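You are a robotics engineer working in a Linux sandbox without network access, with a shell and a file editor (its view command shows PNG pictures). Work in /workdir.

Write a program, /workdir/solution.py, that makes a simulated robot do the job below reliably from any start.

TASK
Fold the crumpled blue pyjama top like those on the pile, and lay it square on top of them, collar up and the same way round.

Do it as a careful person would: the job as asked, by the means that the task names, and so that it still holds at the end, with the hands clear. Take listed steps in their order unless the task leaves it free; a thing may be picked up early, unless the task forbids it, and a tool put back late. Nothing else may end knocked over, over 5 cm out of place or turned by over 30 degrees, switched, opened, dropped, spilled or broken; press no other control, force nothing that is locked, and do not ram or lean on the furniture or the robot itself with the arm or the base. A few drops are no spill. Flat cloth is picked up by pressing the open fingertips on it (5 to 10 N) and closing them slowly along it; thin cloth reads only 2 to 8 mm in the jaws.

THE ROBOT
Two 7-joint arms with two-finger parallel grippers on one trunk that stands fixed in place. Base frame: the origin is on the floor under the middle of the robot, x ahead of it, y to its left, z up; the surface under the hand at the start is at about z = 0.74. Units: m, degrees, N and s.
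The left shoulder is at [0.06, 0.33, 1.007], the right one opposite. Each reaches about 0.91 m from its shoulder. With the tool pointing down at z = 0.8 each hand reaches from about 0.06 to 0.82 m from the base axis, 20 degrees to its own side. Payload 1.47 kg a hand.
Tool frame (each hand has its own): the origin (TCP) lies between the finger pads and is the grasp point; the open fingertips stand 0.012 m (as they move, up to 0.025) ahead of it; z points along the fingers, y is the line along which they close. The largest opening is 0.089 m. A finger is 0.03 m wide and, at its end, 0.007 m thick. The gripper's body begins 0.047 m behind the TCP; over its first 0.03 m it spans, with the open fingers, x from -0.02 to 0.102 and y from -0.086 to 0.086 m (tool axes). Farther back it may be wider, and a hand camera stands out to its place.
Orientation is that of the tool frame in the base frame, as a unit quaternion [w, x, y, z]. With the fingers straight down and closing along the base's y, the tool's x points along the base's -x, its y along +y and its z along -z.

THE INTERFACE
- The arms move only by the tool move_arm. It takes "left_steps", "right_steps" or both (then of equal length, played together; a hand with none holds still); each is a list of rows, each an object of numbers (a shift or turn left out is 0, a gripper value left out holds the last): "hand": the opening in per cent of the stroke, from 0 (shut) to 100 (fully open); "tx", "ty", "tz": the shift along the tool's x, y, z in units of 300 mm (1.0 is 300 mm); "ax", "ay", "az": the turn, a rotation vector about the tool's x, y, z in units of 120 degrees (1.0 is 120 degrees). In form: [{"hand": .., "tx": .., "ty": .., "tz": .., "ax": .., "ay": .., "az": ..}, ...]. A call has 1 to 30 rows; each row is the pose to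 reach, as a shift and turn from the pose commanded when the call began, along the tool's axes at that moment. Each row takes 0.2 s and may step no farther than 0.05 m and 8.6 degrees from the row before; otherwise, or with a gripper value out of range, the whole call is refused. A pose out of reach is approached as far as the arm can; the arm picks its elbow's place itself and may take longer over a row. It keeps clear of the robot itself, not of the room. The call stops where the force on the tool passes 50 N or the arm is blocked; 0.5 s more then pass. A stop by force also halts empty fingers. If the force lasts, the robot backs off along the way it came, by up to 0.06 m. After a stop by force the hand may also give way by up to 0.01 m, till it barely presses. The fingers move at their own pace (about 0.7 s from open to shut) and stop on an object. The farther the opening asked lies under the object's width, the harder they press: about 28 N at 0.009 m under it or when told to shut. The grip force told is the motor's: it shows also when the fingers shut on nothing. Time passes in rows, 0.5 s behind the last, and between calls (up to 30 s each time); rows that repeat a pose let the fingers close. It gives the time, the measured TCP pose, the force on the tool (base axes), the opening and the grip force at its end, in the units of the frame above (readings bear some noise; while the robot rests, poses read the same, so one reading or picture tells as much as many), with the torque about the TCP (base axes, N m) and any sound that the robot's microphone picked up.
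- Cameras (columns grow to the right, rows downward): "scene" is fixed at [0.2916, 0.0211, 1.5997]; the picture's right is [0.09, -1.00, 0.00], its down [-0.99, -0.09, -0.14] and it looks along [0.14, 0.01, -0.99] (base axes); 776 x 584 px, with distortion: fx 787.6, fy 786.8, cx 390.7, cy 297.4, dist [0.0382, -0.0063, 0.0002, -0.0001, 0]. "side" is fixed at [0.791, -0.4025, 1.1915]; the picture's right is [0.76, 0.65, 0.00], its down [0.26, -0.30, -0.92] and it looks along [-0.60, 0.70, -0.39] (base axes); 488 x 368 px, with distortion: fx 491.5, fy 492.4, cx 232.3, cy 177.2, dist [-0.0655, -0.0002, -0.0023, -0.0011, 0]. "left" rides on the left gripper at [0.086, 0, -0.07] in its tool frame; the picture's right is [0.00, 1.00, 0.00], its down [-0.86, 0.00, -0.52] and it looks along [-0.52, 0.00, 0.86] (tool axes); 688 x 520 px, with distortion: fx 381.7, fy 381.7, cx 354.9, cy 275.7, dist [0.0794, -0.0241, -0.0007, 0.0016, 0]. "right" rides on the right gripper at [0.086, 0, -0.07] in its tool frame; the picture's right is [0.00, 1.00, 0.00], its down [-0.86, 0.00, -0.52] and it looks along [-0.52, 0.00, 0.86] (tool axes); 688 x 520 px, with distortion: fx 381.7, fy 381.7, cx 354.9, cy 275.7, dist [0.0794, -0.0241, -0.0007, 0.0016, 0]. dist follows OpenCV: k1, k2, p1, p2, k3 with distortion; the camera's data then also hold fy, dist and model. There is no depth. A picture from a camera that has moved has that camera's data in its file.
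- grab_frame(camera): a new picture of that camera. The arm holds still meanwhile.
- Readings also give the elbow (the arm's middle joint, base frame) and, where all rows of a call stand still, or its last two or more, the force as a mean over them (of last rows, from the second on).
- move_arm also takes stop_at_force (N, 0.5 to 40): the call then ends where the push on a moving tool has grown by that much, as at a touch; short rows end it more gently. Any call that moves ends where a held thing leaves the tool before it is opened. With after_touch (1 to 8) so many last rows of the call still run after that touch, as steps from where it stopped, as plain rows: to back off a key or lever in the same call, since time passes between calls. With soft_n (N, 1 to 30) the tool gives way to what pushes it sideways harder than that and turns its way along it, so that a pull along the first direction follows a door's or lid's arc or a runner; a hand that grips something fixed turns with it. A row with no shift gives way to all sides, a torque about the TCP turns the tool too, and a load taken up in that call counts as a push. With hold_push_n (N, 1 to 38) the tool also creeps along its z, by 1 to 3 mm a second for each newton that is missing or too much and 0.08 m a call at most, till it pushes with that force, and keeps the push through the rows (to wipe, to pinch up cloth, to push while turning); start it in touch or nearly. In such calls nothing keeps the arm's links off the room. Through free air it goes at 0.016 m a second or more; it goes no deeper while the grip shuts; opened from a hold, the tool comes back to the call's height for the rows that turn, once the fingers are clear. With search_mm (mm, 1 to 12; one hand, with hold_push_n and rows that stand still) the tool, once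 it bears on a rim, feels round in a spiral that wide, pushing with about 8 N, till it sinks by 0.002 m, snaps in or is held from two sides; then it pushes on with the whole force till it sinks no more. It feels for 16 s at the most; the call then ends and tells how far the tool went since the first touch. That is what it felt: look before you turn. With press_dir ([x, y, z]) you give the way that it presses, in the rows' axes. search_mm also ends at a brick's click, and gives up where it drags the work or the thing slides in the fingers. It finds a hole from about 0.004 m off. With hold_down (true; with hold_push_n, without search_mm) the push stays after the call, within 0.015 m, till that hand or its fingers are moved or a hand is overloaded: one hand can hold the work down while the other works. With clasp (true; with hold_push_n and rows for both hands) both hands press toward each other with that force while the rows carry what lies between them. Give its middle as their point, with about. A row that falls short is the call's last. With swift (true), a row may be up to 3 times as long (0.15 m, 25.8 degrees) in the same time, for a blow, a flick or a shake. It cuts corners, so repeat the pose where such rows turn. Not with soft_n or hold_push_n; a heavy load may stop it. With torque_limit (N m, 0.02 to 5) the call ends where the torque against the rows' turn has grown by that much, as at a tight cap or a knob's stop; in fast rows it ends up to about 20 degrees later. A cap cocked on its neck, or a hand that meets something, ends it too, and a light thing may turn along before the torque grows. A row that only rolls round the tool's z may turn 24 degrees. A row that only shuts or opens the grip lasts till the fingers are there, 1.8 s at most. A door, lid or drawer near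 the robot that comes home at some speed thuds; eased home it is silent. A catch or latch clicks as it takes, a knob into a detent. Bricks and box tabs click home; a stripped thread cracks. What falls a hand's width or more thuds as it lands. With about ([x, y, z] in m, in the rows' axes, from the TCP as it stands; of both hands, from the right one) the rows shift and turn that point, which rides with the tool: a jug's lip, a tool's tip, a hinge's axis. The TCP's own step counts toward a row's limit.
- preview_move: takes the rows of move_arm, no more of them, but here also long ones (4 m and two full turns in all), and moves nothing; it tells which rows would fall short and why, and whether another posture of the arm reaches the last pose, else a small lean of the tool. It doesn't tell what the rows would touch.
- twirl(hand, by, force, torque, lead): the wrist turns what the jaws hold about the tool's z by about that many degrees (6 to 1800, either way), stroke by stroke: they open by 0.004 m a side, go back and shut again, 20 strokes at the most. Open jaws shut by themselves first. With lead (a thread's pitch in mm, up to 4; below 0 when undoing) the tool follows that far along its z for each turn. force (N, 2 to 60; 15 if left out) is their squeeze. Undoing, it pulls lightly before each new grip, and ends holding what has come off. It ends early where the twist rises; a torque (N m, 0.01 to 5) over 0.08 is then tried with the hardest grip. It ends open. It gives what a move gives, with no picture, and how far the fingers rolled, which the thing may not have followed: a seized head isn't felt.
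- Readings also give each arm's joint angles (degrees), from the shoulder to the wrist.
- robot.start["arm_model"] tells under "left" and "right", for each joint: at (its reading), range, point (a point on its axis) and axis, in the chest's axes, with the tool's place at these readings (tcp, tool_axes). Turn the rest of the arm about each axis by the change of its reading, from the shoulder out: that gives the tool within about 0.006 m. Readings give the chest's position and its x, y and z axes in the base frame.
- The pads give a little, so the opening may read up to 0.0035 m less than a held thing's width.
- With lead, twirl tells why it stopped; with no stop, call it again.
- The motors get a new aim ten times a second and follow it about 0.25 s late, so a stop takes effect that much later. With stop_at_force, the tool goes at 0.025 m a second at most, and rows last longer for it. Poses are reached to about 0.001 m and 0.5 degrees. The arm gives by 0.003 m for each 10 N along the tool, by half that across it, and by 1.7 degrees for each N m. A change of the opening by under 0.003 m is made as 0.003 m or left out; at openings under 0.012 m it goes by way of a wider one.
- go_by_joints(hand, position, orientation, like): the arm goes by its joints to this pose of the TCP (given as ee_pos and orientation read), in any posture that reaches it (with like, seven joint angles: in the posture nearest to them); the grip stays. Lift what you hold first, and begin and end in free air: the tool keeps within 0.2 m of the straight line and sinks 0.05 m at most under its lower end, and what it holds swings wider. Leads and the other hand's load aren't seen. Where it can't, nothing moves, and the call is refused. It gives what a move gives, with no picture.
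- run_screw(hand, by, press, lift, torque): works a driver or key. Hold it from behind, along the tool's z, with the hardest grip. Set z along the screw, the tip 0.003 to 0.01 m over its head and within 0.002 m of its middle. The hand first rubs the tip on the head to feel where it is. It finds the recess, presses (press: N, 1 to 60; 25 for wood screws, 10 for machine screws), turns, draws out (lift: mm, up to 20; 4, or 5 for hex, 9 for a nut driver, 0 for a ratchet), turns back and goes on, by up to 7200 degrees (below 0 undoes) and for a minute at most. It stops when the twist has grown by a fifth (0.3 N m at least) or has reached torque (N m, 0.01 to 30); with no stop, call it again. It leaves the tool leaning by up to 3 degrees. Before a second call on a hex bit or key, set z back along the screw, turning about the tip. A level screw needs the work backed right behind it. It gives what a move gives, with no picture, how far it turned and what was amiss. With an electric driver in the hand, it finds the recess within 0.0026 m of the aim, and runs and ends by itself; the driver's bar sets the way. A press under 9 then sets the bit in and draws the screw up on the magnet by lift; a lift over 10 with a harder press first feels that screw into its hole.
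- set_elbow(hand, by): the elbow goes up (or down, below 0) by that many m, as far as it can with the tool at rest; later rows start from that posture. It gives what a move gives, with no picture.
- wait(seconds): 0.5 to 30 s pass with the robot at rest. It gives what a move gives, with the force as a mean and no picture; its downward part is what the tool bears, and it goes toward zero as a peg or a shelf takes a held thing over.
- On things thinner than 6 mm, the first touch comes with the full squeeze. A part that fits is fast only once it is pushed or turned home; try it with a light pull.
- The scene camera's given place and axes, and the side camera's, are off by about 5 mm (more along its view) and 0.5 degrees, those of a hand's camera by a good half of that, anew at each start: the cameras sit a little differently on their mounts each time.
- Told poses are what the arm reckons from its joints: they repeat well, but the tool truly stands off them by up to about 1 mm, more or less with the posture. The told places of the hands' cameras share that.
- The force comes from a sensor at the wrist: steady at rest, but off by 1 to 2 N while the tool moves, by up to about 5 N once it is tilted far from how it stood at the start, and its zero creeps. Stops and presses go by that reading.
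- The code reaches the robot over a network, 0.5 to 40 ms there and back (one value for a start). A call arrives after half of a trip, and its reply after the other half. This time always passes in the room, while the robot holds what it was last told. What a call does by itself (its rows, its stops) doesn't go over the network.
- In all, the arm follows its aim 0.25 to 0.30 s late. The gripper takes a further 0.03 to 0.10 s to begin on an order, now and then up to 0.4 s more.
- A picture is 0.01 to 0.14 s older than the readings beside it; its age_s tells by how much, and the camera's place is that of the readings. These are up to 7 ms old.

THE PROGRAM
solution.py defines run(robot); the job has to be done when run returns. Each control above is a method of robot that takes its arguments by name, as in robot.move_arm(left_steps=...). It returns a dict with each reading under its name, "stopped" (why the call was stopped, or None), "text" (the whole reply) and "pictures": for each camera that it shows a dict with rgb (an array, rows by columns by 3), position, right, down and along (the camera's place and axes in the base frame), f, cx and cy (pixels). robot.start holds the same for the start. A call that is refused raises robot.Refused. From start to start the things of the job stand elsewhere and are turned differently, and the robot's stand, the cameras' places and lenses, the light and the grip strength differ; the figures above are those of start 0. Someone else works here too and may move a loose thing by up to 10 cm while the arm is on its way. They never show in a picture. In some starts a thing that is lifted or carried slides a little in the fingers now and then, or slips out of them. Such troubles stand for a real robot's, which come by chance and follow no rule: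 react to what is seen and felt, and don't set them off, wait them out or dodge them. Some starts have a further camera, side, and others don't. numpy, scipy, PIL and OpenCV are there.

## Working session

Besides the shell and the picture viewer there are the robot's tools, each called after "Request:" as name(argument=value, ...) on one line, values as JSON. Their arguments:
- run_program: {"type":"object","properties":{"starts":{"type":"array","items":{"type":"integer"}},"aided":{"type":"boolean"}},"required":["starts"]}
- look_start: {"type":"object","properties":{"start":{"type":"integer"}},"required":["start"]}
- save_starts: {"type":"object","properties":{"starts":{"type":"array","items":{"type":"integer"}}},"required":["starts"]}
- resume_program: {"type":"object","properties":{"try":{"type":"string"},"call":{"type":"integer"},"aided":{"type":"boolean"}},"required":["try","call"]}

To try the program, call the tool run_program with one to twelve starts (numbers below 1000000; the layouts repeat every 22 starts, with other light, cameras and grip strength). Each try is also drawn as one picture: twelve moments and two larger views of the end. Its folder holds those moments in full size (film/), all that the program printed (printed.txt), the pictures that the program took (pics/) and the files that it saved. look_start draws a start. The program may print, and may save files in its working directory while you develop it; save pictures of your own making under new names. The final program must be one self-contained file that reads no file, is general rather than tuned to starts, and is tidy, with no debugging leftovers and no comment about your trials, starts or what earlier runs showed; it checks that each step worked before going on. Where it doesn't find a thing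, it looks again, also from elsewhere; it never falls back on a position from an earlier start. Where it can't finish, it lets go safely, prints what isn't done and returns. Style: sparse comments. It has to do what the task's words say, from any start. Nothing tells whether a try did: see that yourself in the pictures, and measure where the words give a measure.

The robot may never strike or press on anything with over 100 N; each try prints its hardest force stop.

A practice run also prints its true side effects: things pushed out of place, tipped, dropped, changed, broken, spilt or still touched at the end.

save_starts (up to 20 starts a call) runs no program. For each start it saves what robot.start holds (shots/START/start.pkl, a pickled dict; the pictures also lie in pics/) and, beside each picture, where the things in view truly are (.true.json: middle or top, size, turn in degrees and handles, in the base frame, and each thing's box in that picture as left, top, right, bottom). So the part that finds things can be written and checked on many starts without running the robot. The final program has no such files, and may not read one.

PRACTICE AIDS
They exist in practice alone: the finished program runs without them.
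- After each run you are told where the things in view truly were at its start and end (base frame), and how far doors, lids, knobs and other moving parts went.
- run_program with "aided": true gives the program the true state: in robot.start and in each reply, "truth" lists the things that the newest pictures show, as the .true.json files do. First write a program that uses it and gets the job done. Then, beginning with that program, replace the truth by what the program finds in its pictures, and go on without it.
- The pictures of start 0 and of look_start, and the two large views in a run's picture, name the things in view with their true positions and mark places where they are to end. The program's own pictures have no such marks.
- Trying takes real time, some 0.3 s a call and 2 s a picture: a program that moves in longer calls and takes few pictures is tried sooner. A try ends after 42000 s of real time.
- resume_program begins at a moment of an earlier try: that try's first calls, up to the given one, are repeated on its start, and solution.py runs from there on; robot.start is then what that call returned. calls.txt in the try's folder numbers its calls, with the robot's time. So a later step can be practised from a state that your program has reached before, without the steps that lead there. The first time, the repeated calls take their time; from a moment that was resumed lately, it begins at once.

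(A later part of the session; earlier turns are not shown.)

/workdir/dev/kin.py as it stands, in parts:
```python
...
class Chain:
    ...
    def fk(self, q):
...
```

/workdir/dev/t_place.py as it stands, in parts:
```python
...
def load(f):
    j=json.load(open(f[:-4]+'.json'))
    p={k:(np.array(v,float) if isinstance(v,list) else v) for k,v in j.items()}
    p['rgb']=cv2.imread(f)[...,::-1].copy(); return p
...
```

```bash
cd /workdir; cat dev/mock.py; for s in 22 23 29 30 31 36; do echo == $s; grep -v '^   #\|PICS\|FOUND' runs/008_start$s/log.txt | cut -c1-200; done | head -250
```

```text
"""A crude offline stand-in: kinematic arms, one-layer PBD cloth, flat-shaded pictures."""
import sys, pickle, json, math, time, os
sys.path.insert(0, '/workdir/dev')
import numpy as np, cv2
from scipy.spatial.transform import Rotation as Rot
from scipy.spatial import Delaunay
from kin import Chain
from tools import project

HALF = np.array([[0, -0.208], [0.155, -0.208], [0.157, 0.046], [0.196, 0.038], [0.241, 0.113], [0.14, 0.175], [0.05, 0.215], [0, 0.205]])
PAT = np.vstack([HALF, HALF[-2:0:-1] * [-1, 1]])


class Cloth:
    def __init__(s, centre, xe, pile, rng):
        s.xe, s.pile = xe, pile
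        rim = np.vstack([np.linspace(a, b, max(1, round(np.linalg.norm(b - a) / 0.03)) + 1)[:-1] for a, b in zip(PAT, np.roll(PAT, -1, 0))])
        g = np.array([[x + (j % 2) * 0.015, y] for j, y in enumerate(np.arange(-0.19, 0.22, 0.026)) for x in np.arange(-0.27, 0.27, 0.03)])
        P32 = PAT.astype(np.float32)
        g = g[[cv2.pointPolygonTest(P32, (float(p[0]), float(p[1])), True) > 0.014 for p in g]]
        s.uv = np.vstack([rim, g])
        T = Delaunay(s.uv).simplices
        s.T = T[[cv2.pointPolygonTest(P32, tuple(map(float, s.uv[t].mean(0))), True) > 0.001 for t in T]]
        E = np.unique(np.sort(np.vstack([s.T[:, [0, 1]], s.T[:, [1, 2]], s.T[:, [0, 2]]]), 1), axis=0)
        s.sets = []
        left = list(map(tuple, E))
        while left:
            used, cur, rest = set(), [], []
            for a, b in left:
                if a in used or b in used: rest.append((a, b))
                else: cur.append((a, b)); used |= {a, b}
            c = np.array(cur); s.sets.append((c[:, 0], c[:, 1], np.linalg.norm(s.uv[c[:, 0]] - s.uv[c[:, 1]], axis=1)))
            left = rest
        s.D = np.linalg.norm(s.uv[:, None] - s.uv, axis=2)
        s.nb = np.argwhere((s.D > 0.045) & (s.D < 0.065) & (np.arange(len(s.uv))[:, None] < np.arange(len(s.uv))))
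        s.nbl = s.D[s.nb[:, 0], s.nb[:, 1]]
        p = s.uv.copy()
        if os.environ.get('FLAT'): p = p @ np.array([[0, 1], [-1, 0]]) * [float(os.environ['FLAT']), 1]; centre = np.array([min(xe + 0.26, 0.62), max(0, pile[1] + 0.38)]) + p.mean(0)
        for k in range(0 if os.environ.get('FLAT') else 3):
            a = rng.uniform(0, 6.28); n = np.array([np.cos(a), np.sin(a)]); o = np.quantile(p @ n, 0.72)
            p = p - 2 * np.maximum(p @ n - o, 0)[:, None] * n
        s.x = np.c_[p - p.mean(0) + centre, np.full(len(p), 0.742)]
        s.v = np.zeros_like(s.x); s.pins = {}; s.calm = 0

    def floor(s, x):
        f = np.where(x[:, 0] > s.xe, 0.742, 0.0)
        return np.where((abs(x[:, 0] - s.pile[0]) < 0.115) & (abs(x[:, 1] - s.pile[1]) < 0.095), 0.784, f)

    def step(s, dt, frames):
        if not s.pins and s.calm > 15: return
        w = np.ones(len(s.x)); x0 = s.x.copy()
        s.v[:, 2] -= 9.8 * dt; s.v *= 0.93
        x = s.x + s.v * dt
        for h, (idx, loc) in s.pins.items():
            p, R = frames[h]; x[idx] = p + loc @ R.T; w[idx] = 0
        for it in range(3):
            for a, b, l in s.sets:
                d = x[b] - x[a]; n = np.sqrt((d * d).sum(1)) + 1e-9
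                c = d * ((n - l) / n / (w[a] + w[b] + 1e-9))[:, None]
                x[a] += c * w[a, None]; x[b] -= c * w[b, None]
            for h, (idx, loc) in s.pins.items():
                d = x - x[idx[0]]; n = np.sqrt((d * d).sum(1)) + 1e-9
                x -= d * (np.maximum(n - s.D[idx[0]] - 0.005, 0) / n * w)[:, None]
        a, b = s.nb.T; d = x[b] - x[a]; n = np.sqrt((d * d).sum(1)) + 1e-9
        c = d * (0.03 * (n - s.nbl) / n)[:, None]
        for k in range(3): x[:, k] += w * (np.bincount(a, c[:, k], len(x)) - np.bincount(b, c[:, k], len(x)))
        f = s.floor(x); pen = f - x[:, 2]; hit = (pen > 0) & (w > 0)
        side = hit & (pen > 0.05)
        x[side, 0] = s.xe - 1e-4
        hit &= ~side
        x[hit, 2] = f[hit]
        d = x[hit, :2] - x0[hit, :2]; n = np.linalg.norm(d, axis=1) + 1e-9
        x[hit, :2] -= d * np.minimum(1, 0.7 * np.minimum(pen[hit], 0.003) / n)[:, None]
        s.v = (x - x0) / dt; s.x = x
        s.calm = s.calm + 1 if (abs(s.v).max() < 0.03 or not s.pins) else 0
        if s.pins: s.calm = -45


class Mock:
    class Refused(Exception): pass

    def __init__(s, k, seed=0):
        s.start = pickle.load(open(f'/workdir/shots/{k}/start.pkl', 'rb'))
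        things = {t['name']: t for f in ('scene', 'left', 'right', 'side') if os.path.exists(f'/workdir/shots/{k}/pics/000_{f}.true.json') for t in json.load(open(f'/workdir/shots/{k}/pics/000_{f}.true.json'))['things']}
        s.pile = np.array(things['folded green pyjama top']['centre'][:2]); s.xe = s.pile[0] - 0.2
        s.cloth = Cloth(np.array(things['blue pyjama top']['centre'][:2]), s.xe, s.pile, np.random.default_rng(seed + k))
        s.ch = {h: Chain(s.start['arm_model'][h], np.array(s.start['chest position'])) for h in ('left', 'right')}
        s.q = {h: np.radians(s.start[h + '_joint angles']) for h in s.ch}
        s.p = {h: np.array(s.start[h + '_ee_pos']) for h in s.ch}
        s.R = {h: Rot.from_quat(np.roll(s.start[h + '_orientation'], -1)).as_matrix() for h in s.ch}
        s.gap = {h: 0.089 for h in s.ch}; s.t = 0; s.awake = 0; s.warn = []
        s.cam = s.start['pictures']['left']
        s.start = {**s.start, 'truth': s.truth()}

    def truth(s):
        c = s.cloth
        near = lambda p: c.x[np.argmin(np.linalg.norm(c.uv - p, axis=1))].round(3).tolist()
        return [dict(name='blue pyjama top', centre=c.x.mean(0).tolist(), own_corners=[near(p) for p in ([-0.155, -0.215], [0.155, -0.215], [0.22, 0.08], [-0.22, 0.08])], neck=near([0, 0.203]), lies_open=0, top_z=0),
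                dict(name='folded green pyjama top', centre=[*s.pile, 0.771], yaw=-90)]

    def tip(s, h):
        return s.p[h] + s.R[h][:, 2] * (0.025 - 0.013 * (s.gap[h] / 0.089) ** 2)

    def push(s, h):
        t = s.tip(h); low = t[2] - abs(s.R[h][2, :2]) @ [0.015, s.gap[h] / 2 + 0.007]
        on = np.linalg.norm(s.cloth.x - t, axis=1).min() < 0.03 and h not in s.cloth.pins
        return max(0, s.cloth.floor(t[None])[0] - 0.002 + 0.003 * on - low) / 0.00035

    def reply(s, stopped=None):
        r = dict(stopped=stopped, text='', time_s=round(s.t, 1), pictures={}, truth=s.truth())
        F = {h: np.array([0, 0, s.push(h)]) for h in s.ch}
        if len(s.cloth.pins) == 2:
            a, b = (s.cloth.pins[h][0] for h in s.ch); d = s.tip('left') - s.tip('right')
            T = max(0, np.linalg.norm(d) - s.cloth.D[np.ix_(a, b)].min()) * 100 * d / np.linalg.norm(d)
            F['left'] = F['left'] - T; F['right'] = F['right'] + T
        for h in s.ch:
            pts = s.ch[h].fk(s.q[h])[2]
            r.update({h + '_ee_pos': s.p[h].round(4).tolist(), h + '_orientation': np.roll(Rot.from_matrix(s.R[h]).as_quat(), 1).round(4).tolist(),
                      h + '_ft_force': F[h].round(1).tolist(), h + '_finger_gap': max(s.gap[h], 0.004 * (h in s.cloth.pins)), h + '_finger_force': 0,
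                      h + '_joint angles': np.degrees(s.q[h]).round(1).tolist(), h + '_elbow': pts[3].tolist()})
        return r

    def advance(s, goal, gaps, n=20):
        old = {h: (s.p[h], s.R[h]) for h in s.ch}
        for i in range(1, n + 1):
            for h, (p, R) in goal.items():
                s.p[h] = old[h][0] + (p - old[h][0]) * i / n
                s.R[h] = old[h][1] @ Rot.from_rotvec(Rot.from_matrix(old[h][1].T @ R).as_rotvec() * i / n).as_matrix() if s.cloth.pins or i == n else s.R[h]
            s.cloth.step(0.01, {h: (s.p[h], s.R[h]) for h in s.ch})
        s.t += n * 0.01; s.awake += n * 0.01 * (s.cloth.calm <= 15)
        for h, g in gaps.items():
            if g < 0.004 <= s.gap[h]:
                t = s.tip(h); loc = (s.cloth.x - t) @ s.R[h]
                idx = np.flatnonzero((np.linalg.norm(s.cloth.x - t, axis=1) < 0.027))
                if len(idx):
                    idx = idx[np.argsort(np.linalg.norm(loc[idx], axis=1))]
                    s.cloth.pins[h] = (idx, (s.cloth.x[idx] - s.p[h]) @ s.R[h] * [1, 0.5, 1])
                    s.cloth.pins[h] = tuple(v[:1] for v in s.cloth.pins[h])
            if g > 0.012: s.cloth.pins.pop(h, None)
            s.gap[h] = g

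    def move_arm(s, left_steps=None, right_steps=None, stop_at_force=None, **kw):
        steps = {h: v for h, v in (('left', left_steps), ('right', right_steps)) if v}
        json.dumps(steps)
        n = {len(v) for v in steps.values()}
        assert len(n) == 1 and 1 <= min(n) <= 30, n
        base = {h: (s.p[h].copy(), s.R[h].copy()) for h in steps}
        for i in range(min(n)):
            goal, gaps = {}, {}
            for h, rows in steps.items():
                r = rows[i]
                p = base[h][0] + base[h][1] @ (0.3 * np.array([r.get(k, 0) for k in ('tx', 'ty', 'tz')]))
                R = base[h][1] @ Rot.from_rotvec(120 * np.array([r.get(k, 0) for k in ('ax', 'ay', 'az')]), degrees=True).as_matrix()
                assert np.linalg.norm(p - s.p[h]) <= 0.0501 and np.degrees(Rot.from_matrix(s.R[h].T @ R).magnitude()) <= 8.6, 'step'
                s.q[h], e = s.ch[h].ik(p, R, s.q[h], n=20)
                if e > 0.008: s.warn.append((round(s.t, 1), h, round(e, 3), p.round(2).tolist(), np.degrees(s.q[h]).round().tolist()))
                goal[h] = (p, R)
                if 'hand' in r:
                    assert 0 <= r['hand'] <= 100
                    gaps[h] = r['hand'] * 0.00089
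            s.advance(goal, gaps)
            f = max(s.push(h) for h in steps)
            if f > (stop_at_force or 50): return s.reply('force')
        s.advance({}, {}, 50)
        return s.reply()

    def go_by_joints(s, hand, position, orientation, like=None):
        R = Rot.from_quat(np.roll(orientation, -1)).as_matrix()
        q, e = s.ch[hand].ik(np.array(position), R, np.radians(like), rest=np.radians(like))
        if e > 0.01: raise s.Refused('reach')
        s.q[hand], s.p[hand], s.R[hand] = q, np.array(position), R; s.t += 3
        return s.reply()

    def set_elbow(s, hand, by):
        q = s.q[hand].copy(); q[2] = 0
        s.q[hand], e = s.ch[hand].ik(s.p[hand], s.R[hand], s.q[hand], rest=q); s.t += 1
        return s.reply()

    def wait(s, seconds):
        s.advance({}, {}, int(seconds * 100))
        return s.reply()

    def grab_frame(s, camera):
        h = camera; R = s.R[h]
        pic = {k: s.cam[k] for k in ('f', 'fy', 'cx', 'cy', 'dist')}
        pic.update(position=s.p[h] + R @ [0.086, 0, -0.07], right=R @ [0, 1, 0], down=R @ [-0.857, 0, -0.515], along=R @ [-0.515, 0, 0.857])
        im = np.zeros(s.cam['rgb'].shape, np.uint8); im[:] = (70, 72, 70)

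        def poly(P, col, fine=True):
            P = np.array(P, float)
            if fine: P = np.vstack([np.linspace(a, b, 30) for a, b in zip(P, np.roll(P, -1, 0))])
            cv2.fillPoly(im, [np.int32(np.clip(project(pic, P), -3000, 3000) * 8)], col, cv2.LINE_AA, 3)
        px, py = s.pile
        poly([[s.xe, py - 0.275, 0.74], [s.xe + 0.72, py - 0.275, 0.74], [s.xe + 0.72, py + 1.025, 0.74], [s.xe, py + 1.025, 0.74]], (190, 155, 115))
        poly([[s.xe + 0.52, py + 0.7, 0.76], [s.xe + 0.7, py + 0.7, 0.76], [s.xe + 0.7, py + 1, 0.76], [s.xe + 0.52, py + 1, 0.76]], (120, 120, 120))
        poly([[px + a, py + b, 0.782] for a, b in ((-0.1145, -0.0945), (0.095, -0.0945), (0.1145, -0.055), (0.103, 0), (0.1145, 0.055), (0.095, 0.0945), (-0.1145, 0.0945))], (80, 115, 75))
        uv = project(pic, s.cloth.x)
        for t in s.cloth.T:
            if (s.cloth.x[t, 2] > 0.73).any(): cv2.fillConvexPoly(im, np.int32(uv[t] * 8), (70, 90, 140), cv2.LINE_AA, 3)
        c = s.cloth
        for t in c.T:
            if np.linalg.norm(c.uv[t].mean(0) - [0, 0.078]) < 0.022:
                cr = lambda P: (P[1, 0] - P[0, 0]) * (P[2, 1] - P[0, 1]) - (P[1, 1] - P[0, 1]) * (P[2, 0] - P[0, 0])
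                if cr(c.uv[t]) * cr(c.x[t]) > 0: cv2.fillConvexPoly(im, np.int32(uv[t] * 8), (225, 195, 105), cv2.LINE_AA, 3)
        for side in (1, -1):
            edge = np.array([[0.33, 0.15], [0.27, 0.33], [0.35, 0.8], [1.15, 0.8], [0.5, 0.15]]) * [side, 1]
            cv2.fillPoly(im, [np.int32(edge * pic['f'] + [pic['cx'], pic['cy']])], (15, 14, 14))
        pic['rgb'] = im; s.t += 0.05
        return dict(stopped=None, text='', time_s=s.t, pictures={h: pic}, truth=s.truth())
== 22
BOX centre [0.45, -0.315] axis 2.0 w 0.174 l 0.211 fill 0.96 spill 0.004
SURVEY edge 0.255 height 0.7383 pile 0.7797 None
FIT n106 motif False err 3.68 worst 0.290 centre [0.622, 0.113] turn 260.6 crease 0 offset 1.000
FIT n106 motif False err 2.32 worst 0.213 centre [0.425, -0.065] turn 200.7 crease -3 offset -0.008
ACT cost 0.0 strip {'right': [0.58, -0.02, 0.75, 46.82, 0.0, 0.0]} -> {'right': [0.64, -0.2, 0.76, 46.82, -15.0, 25.98]} {}
FIT n123 motif False err 2.98 worst 0.229 centre [0.475, -0.116] turn 155.5 crease 0 offset 1.000
FIT n123 motif False err 1.33 worst 0.091 centre [0.606, 0.019] turn 41.8 crease 1 offset -0.005
ACT cost 1.1 ends {'left': [0.42, 0.12, 0.75, 36.7, 0.0, 0.0], 'right': [0.63, -0.21, 0.75, 15.11, 0.0, 0.0]} -> {'left': [0.74, 0.25, 0.75, -5.99, -4.23, 2.14], 'right': [0.66, -0.21, 0.76, -27.59, -
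FIT n148 motif False err 1.22 worst 0.103 centre [0.599, 0.015] turn 269.2 crease 0 offset 1.000
FIT n148 motif False err 0.08 worst 0.017 centre [0.601, 0.015] turn 268.7 crease 84 offset 0.114
   hold (('hem', 1), ('cuff', 1)) front 0.3 37.0 flaws [0.0, 1.0]
   hold (('hem', -1), ('cuff', -1)) front 0.3 35.9 flaws [0.0, 1.0]
   hold (('hem', 1), ('hem', -1)) front 0.3 10.9 flaws [0.0, 0.0]
   hold (('cuff', 1), ('cuff', -1)) front 0.3 49.3 flaws [1.0, 1.0]
ACT cost 10.9  {'left': [0.42, 0.15, 0.75, -76.25, 0.0, 0.0], 'right': [0.41, -0.12, 0.75, 88.75, 0.0, 0.0]} -> {'left': [0.41, 0.27, 0.75, -95.72, 7.45, -6.95], 'right': [0.32, 0.04, 0.76, 69.28, 28.
FIT n145 motif False err 0.85 worst 0.058 centre [0.537, 0.1] turn 250.5 crease 0 offset 1.000
READY False misses 0 corners [0.008, 0.046, 0.016, 0.059] neck 0.009 hem 0.016 strain 4.3
   hold (('hem', 1), ('cuff', 1)) front 0.0 40.1 flaws [0.4, 1.0]
   hold (('hem', -1), ('cuff', -1)) front 0.0 None flaws [0.4, 1.0]
   hold (('hem', 1), ('hem', -1)) front 0.0 30.8 flaws [0.4, 0.4]
   hold (('cuff', 1), ('cuff', -1)) front 0.0 55.1 flaws [1.0, 1.0]
ACT cost 30.8  {'left': [0.42, 0.29, 0.75, 55.51, 0.0, 0.0], 'right': [0.32, 0.03, 0.75, 70.51, 0.0, 0.0]} -> {'left': [0.41, 0.27, 0.75, 56.18, 7.46, -6.92], 'right': [0.32, 0.04, 0.76, 71.18, 28.19,
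       ['left hand out of reach, approached as far as the arm can: row 1']
FIT n145 motif False err 0.75 worst 0.047 centre [0.529, 0.101] turn 250.6 crease 0 offset 1.000
READY True misses 1 corners [0.005, 0.054, 0.025, 0.048] neck 0.01 hem 0.011 strain 4.2
FLAT at call 92
ACT cost 0.2  {'left': [0.31, 0.02, 0.75, -20.32, 0.0, 0.0], 'right': [0.61, -0.08, 0.75, -20.32, 0.0, 0.0]} -> {'left': [0.34, 0.11, 0.76, -20.32, -13.89, -37.51], 'right': [0.65, 0.01, 0.76, -20.32,
       ['left hand out of reach, approached as far as the arm can: row 1']
< truncated lines 239-292 >
....0 out [0.001, 0.016] in [0.009, 0.001] motif [-0.0, 0.001]
   shape fault 0.72
ACT cost 2.0  {'right': [0.35, -0.32, 0.79, 89.55, 12.0, -0.1]} -> {'right': [0.36, -0.32, 0.8, 92.49, 5.0, 0.22]} {}
BOX centre [0.451, -0.323] axis 0.7 w 0.179 l 0.223 fill 0.94 spill 0.004
   shape fault 0.48
   place fault 0.85 off [0.002, -0.007] -0.8 out [0.003, 0.01] in [0.003, 0.01] motif [-0.016, 0.001]
DONE
END 429.6 None
== 23
BOX centre [0.549, -0.063] axis 1.8 w 0.174 l 0.213 fill 0.96 spill 0.004
SURVEY edge 0.349 height 0.7395 pile 0.7816 None
FIT n106 motif False err 3.63 worst 0.304 centre [0.725, 0.404] turn 344.7 crease 0 offset 1.000
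FIT n106 motif False err 2.31 worst 0.213 centre [0.6, 0.172] turn 207.5 crease 3 offset 0.008
ACT cost 0.2 strip {'left': [0.72, 0.24, 0.75, 40.76, 0.0, 0.0]} -> {'left': [0.38, 0.05, 0.76, 40.76, 19.28, 22.98]} {}
FIT n124 motif False err 2.70 worst 0.196 centre [0.426, 0.234] turn 88.1 crease 0 offset 1.000
FIT n124 motif False err 1.17 worst 0.085 centre [0.395, 0.293] turn 219.8 crease -89 offset 0.002
ACT cost 1.0 ends {'left': [0.61, 0.37, 0.75, -32.21, 0.0, -0.0], 'right': [0.37, 0.04, 0.75, -25.51, 0.0, 0.0]} -> {'left': [0.7, 0.53, 0.76, 3.63, -8.51, 6.67], 'right': [0.7, 0.07, 0.76, 10.33, 3.1
       ['right hand out of reach, approached as far as the arm can: row 1']
FIT n147 motif False err 1.49 worst 0.132 centre [0.637, 0.28] turn 272.0 crease 0 offset 1.000
FIT n147 motif False err 0.26 worst 0.026 centre [0.636, 0.28] turn 271.5 crease 90 offset 0.095
   hold (('hem', 1), ('cuff', 1)) front 0.35 40.8 flaws [0.0, 1.0]
   hold (('hem', -1), ('cuff', -1)) front 0.35 62.3 flaws [0.0, 1.0]
   hold (('hem', 1), ('hem', -1)) front 0.35 20.8 flaws [0.0, 0.0]
   hold (('cuff', 1), ('cuff', -1)) front 0.35 50.9 flaws [1.0, 1.0]
ACT cost 20.8  {'left': [0.45, 0.4, 0.75, 91.49, 0.0, 0.0], 'right': [0.45, 0.14, 0.75, 91.49, 0.0, 0.0]} -> {'left': [0.79, 0.29, 0.75, 60.41, 8.46, 12.91], 'right': [0.67, 0.07, 0.76, 60.41, -7.15, 
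       ['right hand out of reach, approached as far as the arm can: row 1']
FIT n149 motif True err 0.71 worst 0.030 centre [0.592, 0.275] turn 56.5 crease 0 offset 1.000
READY False misses 0 corners [0.027, 0.005, 0.017, 0.025] neck 0.004 hem 0.023 strain 7.8
   hold (('hem', 1), ('cuff', 1)) front 1.0 None flaws [0.5, 0.0]
   hold (('hem', -1), ('cuff', -1)) front 1.0 None flaws [0.4, 0.6]
   hold (('hem', 1), ('hem', -1)) front 1.0 45.2 flaws [0.5, 0.4]
   hold (('cuff', 1), ('cuff', -1)) front 1.0 32.9 flaws [0.0, 0.6]
ACT cost 32.9  {'left': [0.62, 0.51, 0.75, -24.93, 0.0, -0.0], 'right': [0.4, 0.17, 0.75, -26.99, 0.0, 0.0]} -> {'left': [0.74, 0.49, 0.75, -2.97, -4.69, 10.91], 'right': [0.67, 0.11, 0.76, -5.03, -2.
       ['left hand out of reach, approached as far as the arm can: row 1']
FIT n144 motif False err 1.54 worst 0.137 centre [0.64, 0.306] turn 261.5 crease 0 offset 1.000
FIT n144 motif False err 0.15 worst 0.021 centre [0.64, 0.305] turn 260.8 crease 89 offset 0.087
   hold (('hem', 1), ('cuff', 1)) front 0.41 39.1 flaws [0.0, 1.0]
   hold (('hem', -1), ('cuff', -1)) front 0.41 None flaws [0.0, 1.0]
   hold (('hem', 1), ('hem', -1)) front 0.41 23.6 flaws [0.0, 0.0]
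   hold (('cuff', 1), ('cuff', -1)) front 0.41 54.2 flaws [1.0, 1.0]
ACT cost 23.6  {'left': [0.48, 0.47, 0.75, 80.83, 0.0, 0.0], 'right': [0.43, 0.19, 0.75, 80.83, 0.0, 0.0]} -> {'left': [0.8, 0.29, 0.75, 61.43, 9.96, 12.88], 'right': [0.67, 0.06, 0.76, 61.43, -7.01, 
FIT n150 motif True err 0.65 worst 0.033 centre [0.586, 0.27] turn 59.5 crease 0 offset 1.000
READY False misses 0 corners [0.018, 0.008, 0.01, 0.031] neck 0.009 hem 0.012 strain 8.2
   hold (('hem', 1), ('cuff', 1)) front 1.0 None flaws [0.4, 0.0]
   hold (('hem', -1), ('cuff', -1)) front 1.0 None flaws [0.4, 0.8]
   hold (('hem', 1), ('hem', -1)) front 1.0 47.0 flaws [0.4, 0.4]
   hold (('cuff', 1), ('cuff', -1)) front 1.0 39.5 flaws [0.0, 0.8]
ACT cost 39.5  {'left': [0.6, 0.51, 0.75, -21.94, 0.0, -0.0], 'right': [0.4, 0.16, 0.75, -24.01, 0.0, 0.0]} -> {'left': [0.74, 0.48, 0.75, -2.89, -4.67, 10.83], 'right': [0.67, 0.11, 0.76, -4.95, -2.8
FIT n145 motif False err 1.50 worst 0.137 centre [0.655, 0.303] turn 259.6 crease 0 offset 1.000
FIT n145 motif False err 0.16 worst 0.017 centre [0.655, 0.303] turn 259.4 crease 88 offset 0.089
   hold (('hem', 1), ('cuff', 1)) front 0.4 39.1 flaws [0.0, 1.0]
   hold (('hem', -1), ('cuff', -1)) front 0.4 None flaws [0.0, 1.0]
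   hold (('hem', 1), ('hem', -1)) front 0.4 27.8 flaws [0.0, 0.0]
   hold (('cuff', 1), ('cuff', -1)) front 0.4 None flaws [1.0, 1.0]
ACT cost 27.8  {'left': [0.5, 0.47, 0.75, 79.42, 0.0, 0.0], 'right': [0.44, 0.2, 0.75, 79.42, 0.0, 0.0]} -> {'left': [0.8, 0.29, 0.75, 62.36, 8.46, 12.95], 'right': [0.67, 0.06, 0.76, 62.36, -7.03, 27
FIT n145 motif True err 1.04 worst 0.077 centre [0.586, 0.262] turn 61.5 crease 0 offset 1.000
READY False misses 0 corners [0.019, 0.011, 0.022, 0.079] neck 0.005 hem 0.018 strain 8.6
   hold (('hem', 1), ('cuff', 1)) front 1.0 None flaws [0.4, 0.0]
   hold (('hem', -1), ('cuff', -1)) front 1.0 None flaws [0.4, 1.0]
   hold (('hem', 1), ('hem', -1)) front 1.0 47.4 flaws [0.4, 0.4]
   hold (('cuff', 1), ('cuff', -1)) front 1.0 45.9 flaws [0.0, 1.0]
ACT cost 45.9  {'left': [0.59, 0.49, 0.75, -19.94, 0.0, -0.0], 'right': [0.45, 0.17, 0.75, -22.01, 0.0, 0.0]} -> {'left': [0.73, 0.48, 0.75, -6.26, -4.65, 10.75], 'right': [0.67, 0.11, 0.76, -8.32, -2
       ['left hand out of reach, approached as far as the arm can: row 1']
FIT n147 motif False err 1.39 worst 0.114 centre [0.619, 0.32] turn 251.0 crease 0 offset 1.000
FIT n147 motif False err 0.12 worst 0.013 centre [0.62, 0.32] turn 251.2 crease 91 offset 0.101
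   hold (('hem', 1), ('cuff', 1)) front 0.3 38.8 flaws [0.0, 1.0]
   hold (('hem', -1), ('cuff', -1)) front 0.3 None flaws [0.0, 1.0]
   hold (('hem', 1), ('hem', -1)) front 0.3 29.7 flaws [0.0, 0.0]
   hold (('cuff', 1), ('cuff', -1)) front 0.3 57.9 flaws [1.0, 1.0]
ACT cost 29.7  {'left': [0.49, 0.51, 0.75, 71.24, 0.0, 0.0], 'right': [0.39, 0.25, 0.75, 71.24, 0.0, 0.0]} -> {'left': [0.8, 0.29, 0.75, 61.94, 8.46, 12.96], 'right': [0.67, 0.06, 0.76, 61.94, -7.01, 
FIT n145 motif True err 1.02 worst 0.075 centre [0.586, 0.27] turn 60.2 crease 0 offset 1.000
READY False misses 0 corners [0.012, 0.024, 0.007, 0.077] neck 0.012 hem 0.005 strain 8.5
   hold (('hem', 1), ('cuff', 1)) front 1.0 None flaws [0.4, 0.5]
   hold (('hem', -1), ('cuff', -1)) front 1.0 None flaws [0.4, 1.0]
   hold (('hem', 1), ('hem', -1)) front 1.0 47.1 flaws [0.4, 0.4]
   hold (('cuff', 1), ('cuff', -1)) front 1.0 51.9 flaws [0.5, 1.0]
ACT cost 47.1  {'left': [0.81, 0.3, 0.75, 45.22, 10.57, 10.65], 'right': [0.67, 0.06, 0.75, 60.22, 2.48, 4.34]} -> {'left': [0.81, 0.29, 0.75, 45.43, 11.45, 12.77], 'right': [0.69, 0.07, 0.76, 60.43, 
FIT n144 motif True err 1.05 worst 0.072 centre [0.607, 0.258] turn 60.8 crease 0 offset 1.000
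READY False misses 0 corners [0.018, 0.05, 0.024, 0.074] neck 0.006 hem 0.019 strain 11.1
   hold (('hem', 1), ('cuff', 1)) front 1.0 None flaws [0.4, 1.0]
   hold (('hem', -1), ('cuff', -1)) front 1.0 41.7 flaws [0.4, 1.0]
   hold (('hem', 1), ('hem', -1)) front 1.0 51.4 flaws [0.4, 0.4]
   hold (('cuff', 1), ('cuff', -1)) front 1.0 53.8 flaws [1.0, 1.0]
ACT cost 41.7  {'left': [0.47, 0.15, 0.75, -22.75, 0.0, 0.0], 'right': [0.68, 0.05, 0.75, -7.22, 9.92, -1.26]} -> {'left': [0.78, 0.39, 0.75, -99.22, 4.61, 6.41], 'right': [0.72, 0.11, 0.76, -83.69, 7
FIT n140 motif False err 1.61 worst 0.101 centre [0.626, 0.321] turn 353.2 crease 0 offset 1.000
FIT n140 motif False err 0.42 worst 0.090 centre [0.626, 0.323] turn 352.9 crease 93 offset 0.108
ACT cost 3.4 ends {'left': [0.42, 0.43, 0.75, 63.34, 0.0, 0.0], 'right': [0.72, 0.12, 0.75, 58.57, 13.04, 21.33]} -> {'left': [0.7, 0.53, 0.76, 19.37, -8.51, 6.67], 'right': [0.7, 0.07, 0.76, 14.6, 3.
       ['right hand out of reach, approached as far as the arm can: row 1']
FIT n140 motif False err 2.48 worst 0.211 centre [0.684, 0.297] turn 55.1 crease 0 offset 1.000
FIT n140 motif False err 0.39 worst 0.027 centre [0.704, 0.292] turn 42.9 crease -45 offset 0.034
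   hold (('hem', 1), ('cuff', 1)) front 0.3 None flaws [0.4, 1.0]
   hold (('hem', -1), ('cuff', -1)) front 0.3 45.0 flaws [1.0, 0.0]
   hold (('hem', 1), ('hem', -1)) front 0.3 None flaws [0.4, 1.0]
   hold (('cuff', 1), ('cuff', -1)) front 0.3 None flaws [1.0, 0.0]
ACT cost 45.0  {'left': [0.47, 0.23, 0.75, 109.35, 0.0, 0.0], 'right': [0.71, 0.08, 0.75, 35.78, 12.17, 8.77]} -> {'left': [0.81, 0.36, 0.75, 20.67, 10.29, 10.11], 'right': [0.67, 0.1, 0.76, -52.89, -
FIT n151 motif False err 0.91 worst 0.056 centre [0.576, 0.274] turn 352.7 crease 0 offset 1.000
READY False misses 0 corners [0.032, -0.002, 0.059, 0.0] neck 0.003 hem 0.042 strain 14.8
   hold (('hem', 1), ('cuff', 1)) front 0.0 45.6 flaws [0.9, 0.4]
   hold (('hem', -1), ('cuff', -1)) front 0.0 53.8 flaws [1.0, 0.0]
   hold (('hem', 1), ('hem', -1)) front 0.0 73.2 flaws [0.9, 1.0]
   hold (('cuff', 1), ('cuff', -1)) front 0.0 None flaws [0.4, 0.0]
ACT cost 45.6  {'left': [0.81, 0.35, 0.75, 61.26, 9.62, 17.54], 'right': [0.7, 0.1, 0.75, 60.73, 7.33, 13.08]} -> {'left': [0.8, 0.36, 0.75, 56.65, 7.29, 10.02], 'right': [0.65, 0.1, 0.76, 56.12, -6.8
SET DOWN <run_path>.GiveUp: time
END 437.4 None
== 29
BOX centre [0.596, -0.216] axis 2.1 w 0.173 l 0.212 fill 0.96 spill 0.004
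SURVEY edge 0.405 height 0.7397 pile 0.7811 None
FIT n107 motif False err 3.38 worst 0.236 centre [0.472, 0.21] turn 300.2 crease 0 offset 1.000
FIT n107 motif False err 2.26 worst 0.202 centre [0.525, 0.103] turn 168.3 crease 3 offset 0.012
ACT cost 0.1 strip {'left': [0.66, 0.07, 0.75, 2.93, 0.0, 0.0]} -> {'left': [0.48, -0.1, 0.76, 2.93, 15.0, 25.98]} {}
FIT n125 motif False err 2.62 worst 0.150 centre [0.462, 0.096] turn 253.6 crease 0 offset 1.000
FIT n125 motif False err 1.24 worst 0.059 centre [0.62, 0.029] turn 158.4 crease 175 offset -0.003
ACT cost 1.2 ends {'left': [0.63, 0.27, 0.75, -23.05, 0.0, -0.0], 'right': [0.47, -0.11, 0.75, -27.1, 0.0, 0.0]} -> {'left': [0.78, 0.36, 0.75, -0.67, 2.98, 1.15], 'right': [0.78, -0.1, 0.76, -4.72, 7
       ['right hand out of reach, approached as far as the arm can: row 1']
FIT n147 motif False err 1.45 worst 0.101 centre [0.704, 0.103] turn 270.8 crease 0 offset 1.000
FIT n147 motif False err 0.21 worst 0.026 centre [0.706, 0.103] turn 270.8 crease 91 offset 0.105
   hold (('hem', 1), ('cuff', 1)) front 0.3 43.5 flaws [0.0, 1.0]
   hold (('hem', -1), ('cuff', -1)) front 0.3 44.9 flaws [0.0, 1.0]
   hold (('hem', 1), ('hem', -1)) front 0.3 25.2 flaws [0.0, 0.0]
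   hold (('cuff', 1), ('cuff', -1)) front 0.3 50.7 flaws [1.0, 1.0]
ACT cost 25.2  {'left': [0.52, 0.23, 0.75, -74.19, 0.0, 0.0], 'right': [0.52, -0.04, 0.75, 90.81, 0.0, 0.0]} -> {'left': [0.76, 0.25, 0.75, -71.52, -0.21, -3.52], 'right': [0.77, -0.01, 0.76, 93.48, 1
       ['left hand out of reach, approached as far as the arm can: row 1']
FIT n149 motif True err 0.52 worst 0.043 centre [0.582, 0.118] turn 92.3 crease 0 offset 1.000
READY False misses 0 corners [0.007, 0.046, 0.005, 0.01] neck 0.0 hem 0.003 strain 20.2
   hold (('hem', 1), ('cuff', 1)) front 1.0 None flaws [0.4, 1.0]
   hold (('hem', -1), ('cuff', -1)) front 1.0 34.3 flaws [0.4, 0.0]
   hold (('hem', 1), ('hem', -1)) front 1.0 46.0 flaws [0.4, 0.4]
   hold (('cuff', 1), ('cuff', -1)) front 1.0 37.6 flaws [1.0, 0.0]
ACT cost 34.3  {'left': [0.77, -0.02, 0.75, -5.74, 19.9, -2.0], 'right': [0.48, -0.09, 0.75, -6.27, 0.0, 0.0]} -> {'left': [0.85, 0.24, 0.76, 62.62, 19.93, 0.99], 'right': [0.81, -0.06, 0.76, 62.09, 1
FIT n154 motif True err 0.10 worst 0.009 centre [0.667, 0.143] turn 156.7 crease 0 offset 1.000
READY False misses 0 corners [0.009, 0.0, 0.006, 0.009] neck 0.0 hem -0.002 strain 22.5
   hold (('hem', 1), ('cuff', 1)) front 1.0 23.7 flaws [0.0, 0.0]
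   hold (('hem', -1), ('cuff', -1)) front 1.0 47.4 flaws [0.4, 0.4]
   hold (('hem', 1), ('hem', -1)) front 1.0 None flaws [0.0, 0.4]
   hold (('cuff', 1), ('cuff', -1)) front 1.0 33.7 flaws [0.0, 0.4]
ACT cost 23.7  {'left': [0.62, 0.37, 0.75, 44.67, 0.0, 0.0], 'right': [0.43, 0.14, 0.75, 60.2, 0.0, 0.0]} -> {'left': [0.82, 0.24, 0.76, 80.85, 15.43, 1.23], 'right': [0.8, -0.06, 0.76, 96.38, 14.46, 
       ['left hand out of reach, approached as far as the arm can: row 1']
FIT n153 motif False err 0.13 worst 0.016 centre [0.657, 0.106] turn 156.3 crease 0 offset 1.000
READY True misses 0 corners [0.005, 0.0, 0.016, 0.017] neck 0.001 hem -0.004 strain 19.1
FLAT at call 112
ACT cost 0.4  {'left': [0.61, 0.33, 0.75, 64.32, 0.0, 0.0], 'right': [0.43, 0.06, 0.75, 64.32, 0.0, 0.0]} -> {'left': [0.7, 0.29, 0.76, 64.32, -12.09, 15.9], 'right': [0.58, -0.01, 0.76, 64.32, -30.91
       ['left hand out of reach, approached as far as the arm can: row 1']
FIT n113 motif False err 0.03 worst 0.004 centre [0.655, 0.107] turn 156.5 crease 0 offset 1.000
ACT cost 3.0  {'left': [0.84, 0.23, 0.75, 23.57, 22.91, 10.0], 'right': [0.79, -0.09, 0.75, 53.57, 11.88, 16.09]} -> {'left': [0.76, 0.27, 0.76, 23.57, 27.24, 3.14], 'right': [0.62, -0.02, 0.77, 53.57
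       ['left hand out of reach, approached as far as the arm can: row 1']
FIT n88 motif False err 0.02 worst 0.004 centre [0.66, 0.111] turn 158.3 crease 0 offset 1.000
BOX centre [0.658, 0.107] axis -114.1 w 0.171 l 0.437 fill 0.96 spill 0.004
STRIP at call 144
ACT cost 0.0  {'left': [0.74, 0.29, 0.75, -24.1, 0.0, -0.0]} -> {'left': [0.59, -0.06, 0.78, -24.1, 18.75, 34.74]} {}
BOX centre [0.616, 0.014] axis -112.8 w 0.165 l 0.228 fill 0.95 spill 0.005
BUNDLE at call 161
BOX centre [0.595, -0.217] axis 1.8 w 0.173 l 0.212 fill 0.96 spill 0.003
   shape fault 0.78
ACT cost 0.1  {'left': [0.66, 0.11, 0.75, -22.76, -9.28, -22.13]} -> {'left': [0.5, -0.22, 0.81, -88.21, 29.99, 0.94]} {}
BOX centre [0.591, -0.215] axis 5.4 w 0.161 l 0.242 fill 0.94 spill 0.010
   shape fault 0.96
   place fault 1.97 off [-0.004, 0.002] 3.6 out [0.024, -0.005] in [0.001, 0.02] motif [0.024, 0.011]
   shape fault 0.96
ACT cost 0.1  {'left': [0.48, -0.23, 0.75, -84.59, 23.89, 2.26]} -> {'left': [0.49, -0.22, 0.81, -90.02, 30.0, -0.01]} {}
       ['left hand out of reach, approached as far as the arm can: row 1']
BOX centre [0.63, -0.229] axis 13.8 w 0.197 l 0.251 fill 0.92 spill 0.024
   shape fault 2.02
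   place fault inf off [0.035, -0.013] 12.0 out [0.047, 0.037] in [0.044, 0.033] motif False
SET DOWN <run_path>.Trouble: the top does not lie neatly on the pile
FIT n114 motif False err 3.19 worst 0.239 centre [0.592, -0.122] turn 8.0 crease 0 offset 1.000
FIT n114 motif False err 1.72 worst 0.128 centre [0.628, -0.091] turn 46.3 crease 49 offset 0.001
ACT cost 1.0 strip {'right': [0.72, -0.1, 0.75, 2.23, 0.0, 0.0]} -> {'right': [0.43, 0.3, 0.76, 2.23, 29.04, -6.1]} {}
SET DOWN <run_path>.Trouble: stopped in row 3 (right hand): the force on the tool passed its limit at 50 N (the readings are from after the stop); the commanded pose is now the measured one
```

```bash
cd /workdir; cat dev/kin.py | head -45; grep '^   #' runs/008_start31/log.txt | cut -c1-170 | head -20; grep -h 'STOP' runs/00[678]*/log.txt | grep -v 'touch\|grown' | cut -c1-220 | head
```

```text
import numpy as np
from scipy.spatial.transform import Rotation as Rot


def spin(axis, angle):
    x, y, z = axis
    K = np.array([[0, -z, y], [z, 0, -x], [-y, x, 0]])
    return np.eye(3) + np.sin(angle) * K + (1 - np.cos(angle)) * K @ K


class Chain:
    def __init__(self, model, chest):
        self.at = np.radians(model['at'])
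        self.lo, self.hi = np.radians(model['range']).T
        self.point = np.array(model['point']) + chest
        self.axis = np.array(model['axis'])
        self.axis /= np.linalg.norm(self.axis, axis=1)[:, None]
        self.tcp = np.array(model['tcp']) + chest
        self.R = Rot.from_matrix(np.array(model['tool_axes']).T).as_matrix()

    def fk(self, q):
        R, t = np.eye(3), np.zeros(3)
        pts, axes = np.zeros((7, 3)), np.zeros((7, 3))
        for i in range(7):
            pts[i], axes[i] = R @ self.point[i] + t, R @ self.axis[i]
            S = spin(axes[i], q[i] - self.at[i])
            R, t = S @ R, S @ (t - pts[i]) + pts[i]
        return R @ self.tcp + t, R @ self.R, pts, axes

    def ik(self, p, R, q, rest=None, n=60):
        q = np.array(q, float)
        for _ in range(n):
            p1, R1, pts, axes = self.fk(q)
            e = np.r_[p - p1, 0.3 * Rot.from_matrix(R @ R1.T).as_rotvec()]
            J = np.r_[np.cross(axes, p - pts).T, 0.3 * axes.T]
            Ji = J.T @ np.linalg.inv(J @ J.T + 4e-4 * np.eye(6))
            dq = Ji @ e
            if rest is not None:
                dq[:] += (np.eye(7) - Ji @ J) @ (np.array([0, 0, 0.3, 0, 0, 0, 0]) * (rest - q))
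            q = np.clip(q + dq / max(1, abs(dq).max() / 0.3), self.lo, self.hi)
            if abs(dq).max() < 1e-3:
                break
        return q, np.linalg.norm(e)
   #1 4.5s r12 go_b0 L [0.528, -0.053, 1.234] F[0.4, -0.6, -2.9] g88.7 q[59, 11, -13, 70, -22, 74, 48] 
   #2 8.3s r24 go_b0 R [0.528, -0.452, 1.234] F[-0.1, 0.2, -0.6] g88.7 q[-18, -19, 0, 105, 12, 62, -21] 
   #3 9.3s r28 move1 L [0.528, -0.053, 1.234] F[0.5, -0.5, -2.8] g88.7 q[59, 11, -13, 70, -22, 74, 48] R [0.527, -0.453, 1.234] F[-0.2, 0.2, -1.0] g88.7 q[-18, -20, 0, 10
   #6 10.9s r35 move5 L [0.355, -0.053, 1.258] F[0.2, -0.4, -0.3] g88.7 q[62, 9, -7, 56, -6, 108, 53] R [0.355, -0.452, 1.258] F[-0.2, 0.3, -0.3] g88.7 q[-20, -26, -3, 94
   #9 15.4s r52 move10 L [0.383, 0.242, 1.2] F[0.6, 0.0, -0.9] g88.7 q[50, -32, -19, 107, -15, 95, 29] STOP stopped in row 9 (left hand): the arm was blocked (forearm on 
   #11 20.8s r82 move29 L [0.676, 0.056, 0.765] F[-0.1, -0.2, 0.3] g0.0 q[23, 54, 1, 69, -1, 56, 0] STOP stopped in row 12 (left hand): the force on the tool changed by as much as was asked; the commanded pose now lies o
   #15 31.8s r125 move29 R [0.447, -0.312, 0.805] F[0.1, -0.3, -0.1] g0.0 q[11, 1, -8, 145, 1, 32, -1] STOP stopped in row 17 (right hand): the force on the tool changed by as much as was asked; the commanded pose now li
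   #11 20.4s r91 move29 R [0.582, -0.036, 0.764] F[0.1, 0.1, 0.4] g0.0 q[27, 39, 2, 96, -2, 44, 2] STOP stopped in row 12 (right hand): the force on the tool changed by as much as was asked; the commanded pose now lies o
   #15 29.8s r129 move29 R [0.404, -0.361, 0.805] F[0.1, 0.2, -0.2] g0.0 q[7, -5, -12, 154, -2, 31, 1] STOP stopped in row 17 (right hand): the force on the tool changed by as much as was asked; the commanded pose now li
   #11 20.4s r76 move29 L [0.703, 0.157, 0.764] F[-0.1, 0.1, 0.2] g0.0 q[11, 52, 4, 72, -5, 55, 2] STOP stopped in row 12 (left hand): the force on the tool changed by as much as was asked; the commanded pose now lies on
   #15 30.5s r117 move29 R [0.598, -0.36, 0.805] F[-0.1, -0.1, 0.3] g0.0 q[15, 26, -19, 111, 12, 43, -8] STOP stopped in row 17 (right hand): the force on the tool changed by as much as was asked; the commanded pose now 
   #51 84.7s r1108 move11 L [0.375, -0.122, 1.07] F[-0.1, -0.7, -0.5] g0.0 q[-76, 0, 132, 104, 0, 57, 5] R [0.503, -0.288, 1.072] F[-0.2, -0.1, -0.3] g2.8 q[-2, -4, 5, 104, 5, 82, 37] STOP stopped in row 9 (left hand): t
   #11 20.7s r78 move29 L [0.713, 0.177, 0.764] F[0.2, 0.0, 0.4] g0.0 q[15, 53, -3, 70, 3, 56, -1] STOP stopped in row 13 (left hand): the force on the tool changed by as much as was asked; the commanded pose now lies on
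   #15 30.9s r122 move29 R [0.55, -0.313, 0.806] F[0.0, 0.3, 0.0] g0.0 q[10, 17, -8, 123, 4, 38, -3] STOP stopped in row 17 (right hand): the force on the tool changed by as much as was asked; the commanded pose now lies
   #98 163.0s r3034 move16 L [0.471, 0.141, 0.959] F[0.0, 0.0, -0.2] g2.0 q[63, -10, -40, 128, 0, 51, -35] R [0.639, -0.159, 0.967] F[-0.1, -0.1, -0.1] g0.0 q[-10, 13, 29, 108, -12, 38, 69] STOP stopped in row 10 (right 
```

```bash
cd /workdir; cat > dev/elbows.py <<'E'
import sys,re,glob,pickle,ast
sys.path.insert(0,'/workdir/dev')
import numpy as np
from kin import Chain
s=pickle.load(open('/workdir/shots/0/start.pkl','rb'))
ch=Chain(s['arm_model']['left'],np.array(s['chest position']))
if len(sys.argv)<2: print(np.round(s['arm_model']['left']['range']), np.round(ch.fk(np.zeros(7))[2],3), np.round(ch.fk(np.zeros(7))[3],2))
for d in sorted(glob.glob('/workdir/runs/'+(sys.argv[1] if len(sys.argv)>1 else '00[678]')+'*')):
    out=[]
    for l in open(d+'/log.txt'):
        m=re.match(r'   #(\d+) \S+ \S+ (\S+) L (\[.*?\]) F.*? q(\[.*?\])',l)
        if m:
            q=np.radians(ast.literal_eval(m[4])); pts=ch.fk(q)[2]
            out.append((round(pts[3][1]-max(0.33,ast.literal_eval(m[3])[1]),2),round(pts[3][1],2),int(m[1]),m[2],m[3],m[4]))
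    out.sort(reverse=True)
    print(d[-11:],out[:2], 'n>0.05:',sum(o[0]>0.05 for o in out),len(out))
E
python dev/elbows.py; python - <<'E'
import pickle
for k in (9,20,21):
    s=pickle.load(open(f'/workdir/shots/{k}/start.pkl','rb'));print(k,s['left_elbow'],s['left_joint angles'],s['left_ee_pos'])
E
```

```text
[[-175.  175.]
 [-116.  118.]
 [-175.  175.]
 [  -3.  181.]
 [-175.  175.]
 [ -95.  178.]
 [-175.  175.]] [[ 0.06   0.33   1.007]
 [ 0.06   0.33   1.007]
 [ 0.06   0.33   1.3  ]
 [ 0.113  0.33   1.3  ]
 [ 0.035  0.33   1.643]
 [ 0.035  0.33   1.643]
 [-0.041  0.33   1.74 ]] [[ 0.  0. -1.]
 [-0.  1.  0.]
 [ 0.  0. -1.]
 [-0.  1. -0.]
 [-0. -0. -1.]
 [-0.  1. -0.]
 [-0. -0. -1.]]
/006_start0 [(np.float64(0.08), np.float64(0.41), 137, 'move1', '[0.616, 0.283, 0.768]', '[-29, 40, 38, 105, -32, 46, -45]'), (np.float64(0.08), np.float64(0.41), 136, 'move1', '[0.616, 0.283, 0.768]', '[-29, 40, 38, 105, -32, 46, -45]')] n>0.05: 9 102
006_start13 [(np.float64(0.02), np.float64(0.35), 38, 'move10', '[0.373, 0.234, 1.246]', '[13, -33, 5, 105, -2, 91, 16]'), (np.float64(0.01), np.float64(0.34), 6, 'move5', '[0.355, 0.176, 1.258]', '[13, -24, 10, 92, 1, 102, 24]')] n>0.05: 0 120
006_start16 [(np.float64(0.15), np.float64(0.53), 53, 'move12', '[0.395, 0.38, 1.173]', '[-112, 51, 142, 111, -35, 102, 28]'), (np.float64(0.02), np.float64(0.35), 116, 'move11', '[0.469, 0.209, 1.234]', '[14, -27, 4, 110, -8, 68, 21]')] n>0.05: 1 89
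006_start17 [(np.float64(0.11), np.float64(0.44), 95, 'move15', '[0.222, -0.024, 1.23]', '[69, -34, -2, 115, -2, 70, 8]'), (np.float64(0.1), np.float64(0.43), 86, 'move14', '[0.454, 0.237, 1.235]', '[47, -34, -17, 112, -25, 74, 31]')] n>0.05: 9 92
006_start21 [(np.float64(0.18), np.float64(0.51), 145, 'move20', '[0.458, 0.323, 1.306]', '[-106, 45, 149, 100, -46, 90, 2]'), (np.float64(0.05), np.float64(0.43), 17, 'move1', '[0.396, 0.38, 1.175]', '[34, -37, -26, 113, -17, 90, 9]')] n>0.05: 1 56
/006_start8 [(np.float64(0.03), np.float64(0.36), 148, 'move10', '[0.435, 0.144, 1.233]', '[22, -27, 8, 109, -12, 71, 32]'), (np.float64(0.03), np.float64(0.36), 75, 'move11', '[0.243, -0.027, 1.157]', '[25, -33, 25, 118, 18, 73, 0]')] n>0.05: 0 95
/007_start0 [(np.float64(0.15), np.float64(0.48), 146, 'move12', '[0.387, 0.16, 1.238]', '[84, -39, -24, 109, -39, 92, 56]'), (np.float64(0.15), np.float64(0.48), 124, 'move1', '[0.365, 0.33, 1.129]', '[48, -46, -27, 124, -24, 91, -1]')] n>0.05: 13 154
007_start11 [(np.float64(0.07), np.float64(0.4), 94, 'move14', '[0.463, 0.334, 1.234]', '[28, -35, -17, 113, -16, 70, 12]'), (np.float64(0.06), np.float64(0.44), 211, 'move4', '[0.395, 0.379, 1.175]', '[38, -38, -28, 113, -19, 91, 12]')] n>0.05: 3 139
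007_start13 [(np.float64(0.05), np.float64(0.38), 129, 'move12', '[0.542, 0.228, 0.784]', '[-32, 22, 39, 135, 7, 14, 46]'), (np.float64(0.05), np.float64(0.38), 35, 'move1', '[0.226, 0.02, 1.226]', '[27, -40, 19, 113, 16, 82, 35]')] n>0.05: 0 91
007_start17 [(np.float64(0.07), np.float64(0.45), 157, 'move6', '[0.396, 0.38, 1.174]', '[40, -39, -29, 112, -20, 92, 12]'), (np.float64(0.07), np.float64(0.4), 152, 'move12', '[0.413, 0.157, 1.235]', '[43, -31, -4, 111, -22, 76, 40]')] n>0.05: 11 96
007_start21 [(np.float64(0.12), np.float64(0.45), 91, 'move13', '[0.427, 0.262, 1.235]', '[48, -40, -18, 115, -27, 77, 31]'), (np.float64(0.12), np.float64(0.45), 83, 'move1', '[0.268, 0.096, 1.217]', '[64, -35, -8, 109, -7, 93, -33]')] n>0.05: 20 124
/007_start8 [(np.float64(0.19), np.float64(0.52), 146, 'move6', '[0.317, 0.254, 0.878]', '[-117, 49, 134, 162, -40, 62, -58]'), (np.float64(0.07), np.float64(0.4), 143, 'move16', '[0.373, 0.241, 0.778]', '[-98, 15, 105, 161, -46, 20, -57]')] n>0.05: 2 120
008_start22 [(np.float64(0.11), np.float64(0.44), 218, 'move12', '[0.551, 0.28, 0.785]', '[-53, 28, 52, 136, -4, 13, 53]'), (np.float64(0.1), np.float64(0.43), 221, 'move6', '[0.501, 0.314, 0.884]', '[-109, 20, 104, 143, 2, 29, 48]')] n>0.05: 4 139
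008_start23 [(np.float64(0.02), np.float64(0.4), 38, 'move12', '[0.411, 0.385, 1.237]', '[22, -40, -18, 113, -13, 79, 4]'), (np.float64(-0.0), np.float64(0.33), 255, 'move5', '[0.485, 0.231, 0.768]', '[-7, 16, 19, 135, -11, 29, 130]')] n>0.05: 0 167
008_start29 [(np.float64(0.15), np.float64(0.53), 204, 'move15', '[0.396, 0.379, 1.174]', '[69, -52, -37, 110, -37, 103, 30]'), (np.float64(0.15), np.float64(0.48), 126, 'move12', '[0.495, 0.236, 1.237]', '[83, -37, -39, 104, -44, 83, 42]')] n>0.05: 29 171
008_start30 [(np.float64(0.19), np.float64(0.52), 90, 'move1', '[0.305, 0.123, 1.114]', '[-71, 53, 142, 123, -33, 96, 81]'), (np.float64(0.18), np.float64(0.51), 89, 'move1', '[0.308, 0.11, 1.113]', '[-70, 51, 140, 121, -33, 95, 81]')] n>0.05: 3 170
008_start31 [(np.float64(0.1), np.float64(0.43), 9, 'move10', '[0.383, 0.242, 1.2]', '[50, -32, -19, 107, -15, 95, 29]'), (np.float64(-0.08), np.float64(0.25), 6, 'move5', '[0.355, -0.053, 1.258]', '[62, 9, -7, 56, -6, 108, 53]')] n>0.05: 1 4
008_start36 [(np.float64(0.15), np.float64(0.54), 257, 'move1', '[0.327, 0.396, 1.218]', '[76, -54, -32, 100, -34, 124, -68]'), (np.float64(0.15), np.float64(0.54), 256, 'move18', '[0.325, 0.382, 1.216]', '[75, -53, -31, 101, -33, 123, -67]')] n>0.05: 17 173
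9 [0.1299, 0.2829, 1.2919] [26.0, 6.5, 12.9, 99.0, -1.5, 74.6, -140.8] [0.4625, 0.0142, 1.03]
20 [0.1398, 0.272, 1.2879] [30.3, 9.4, 10.6, 88.1, -1.7, 82.8, -139.0] [0.4627, -0.0057, 1.0746]
21 [0.191, 0.2509, 1.262] [26.4, 20.9, 14.4, 85.5, -5.3, 74.3, -138.7] [0.5158, -0.0253, 0.9968]
```

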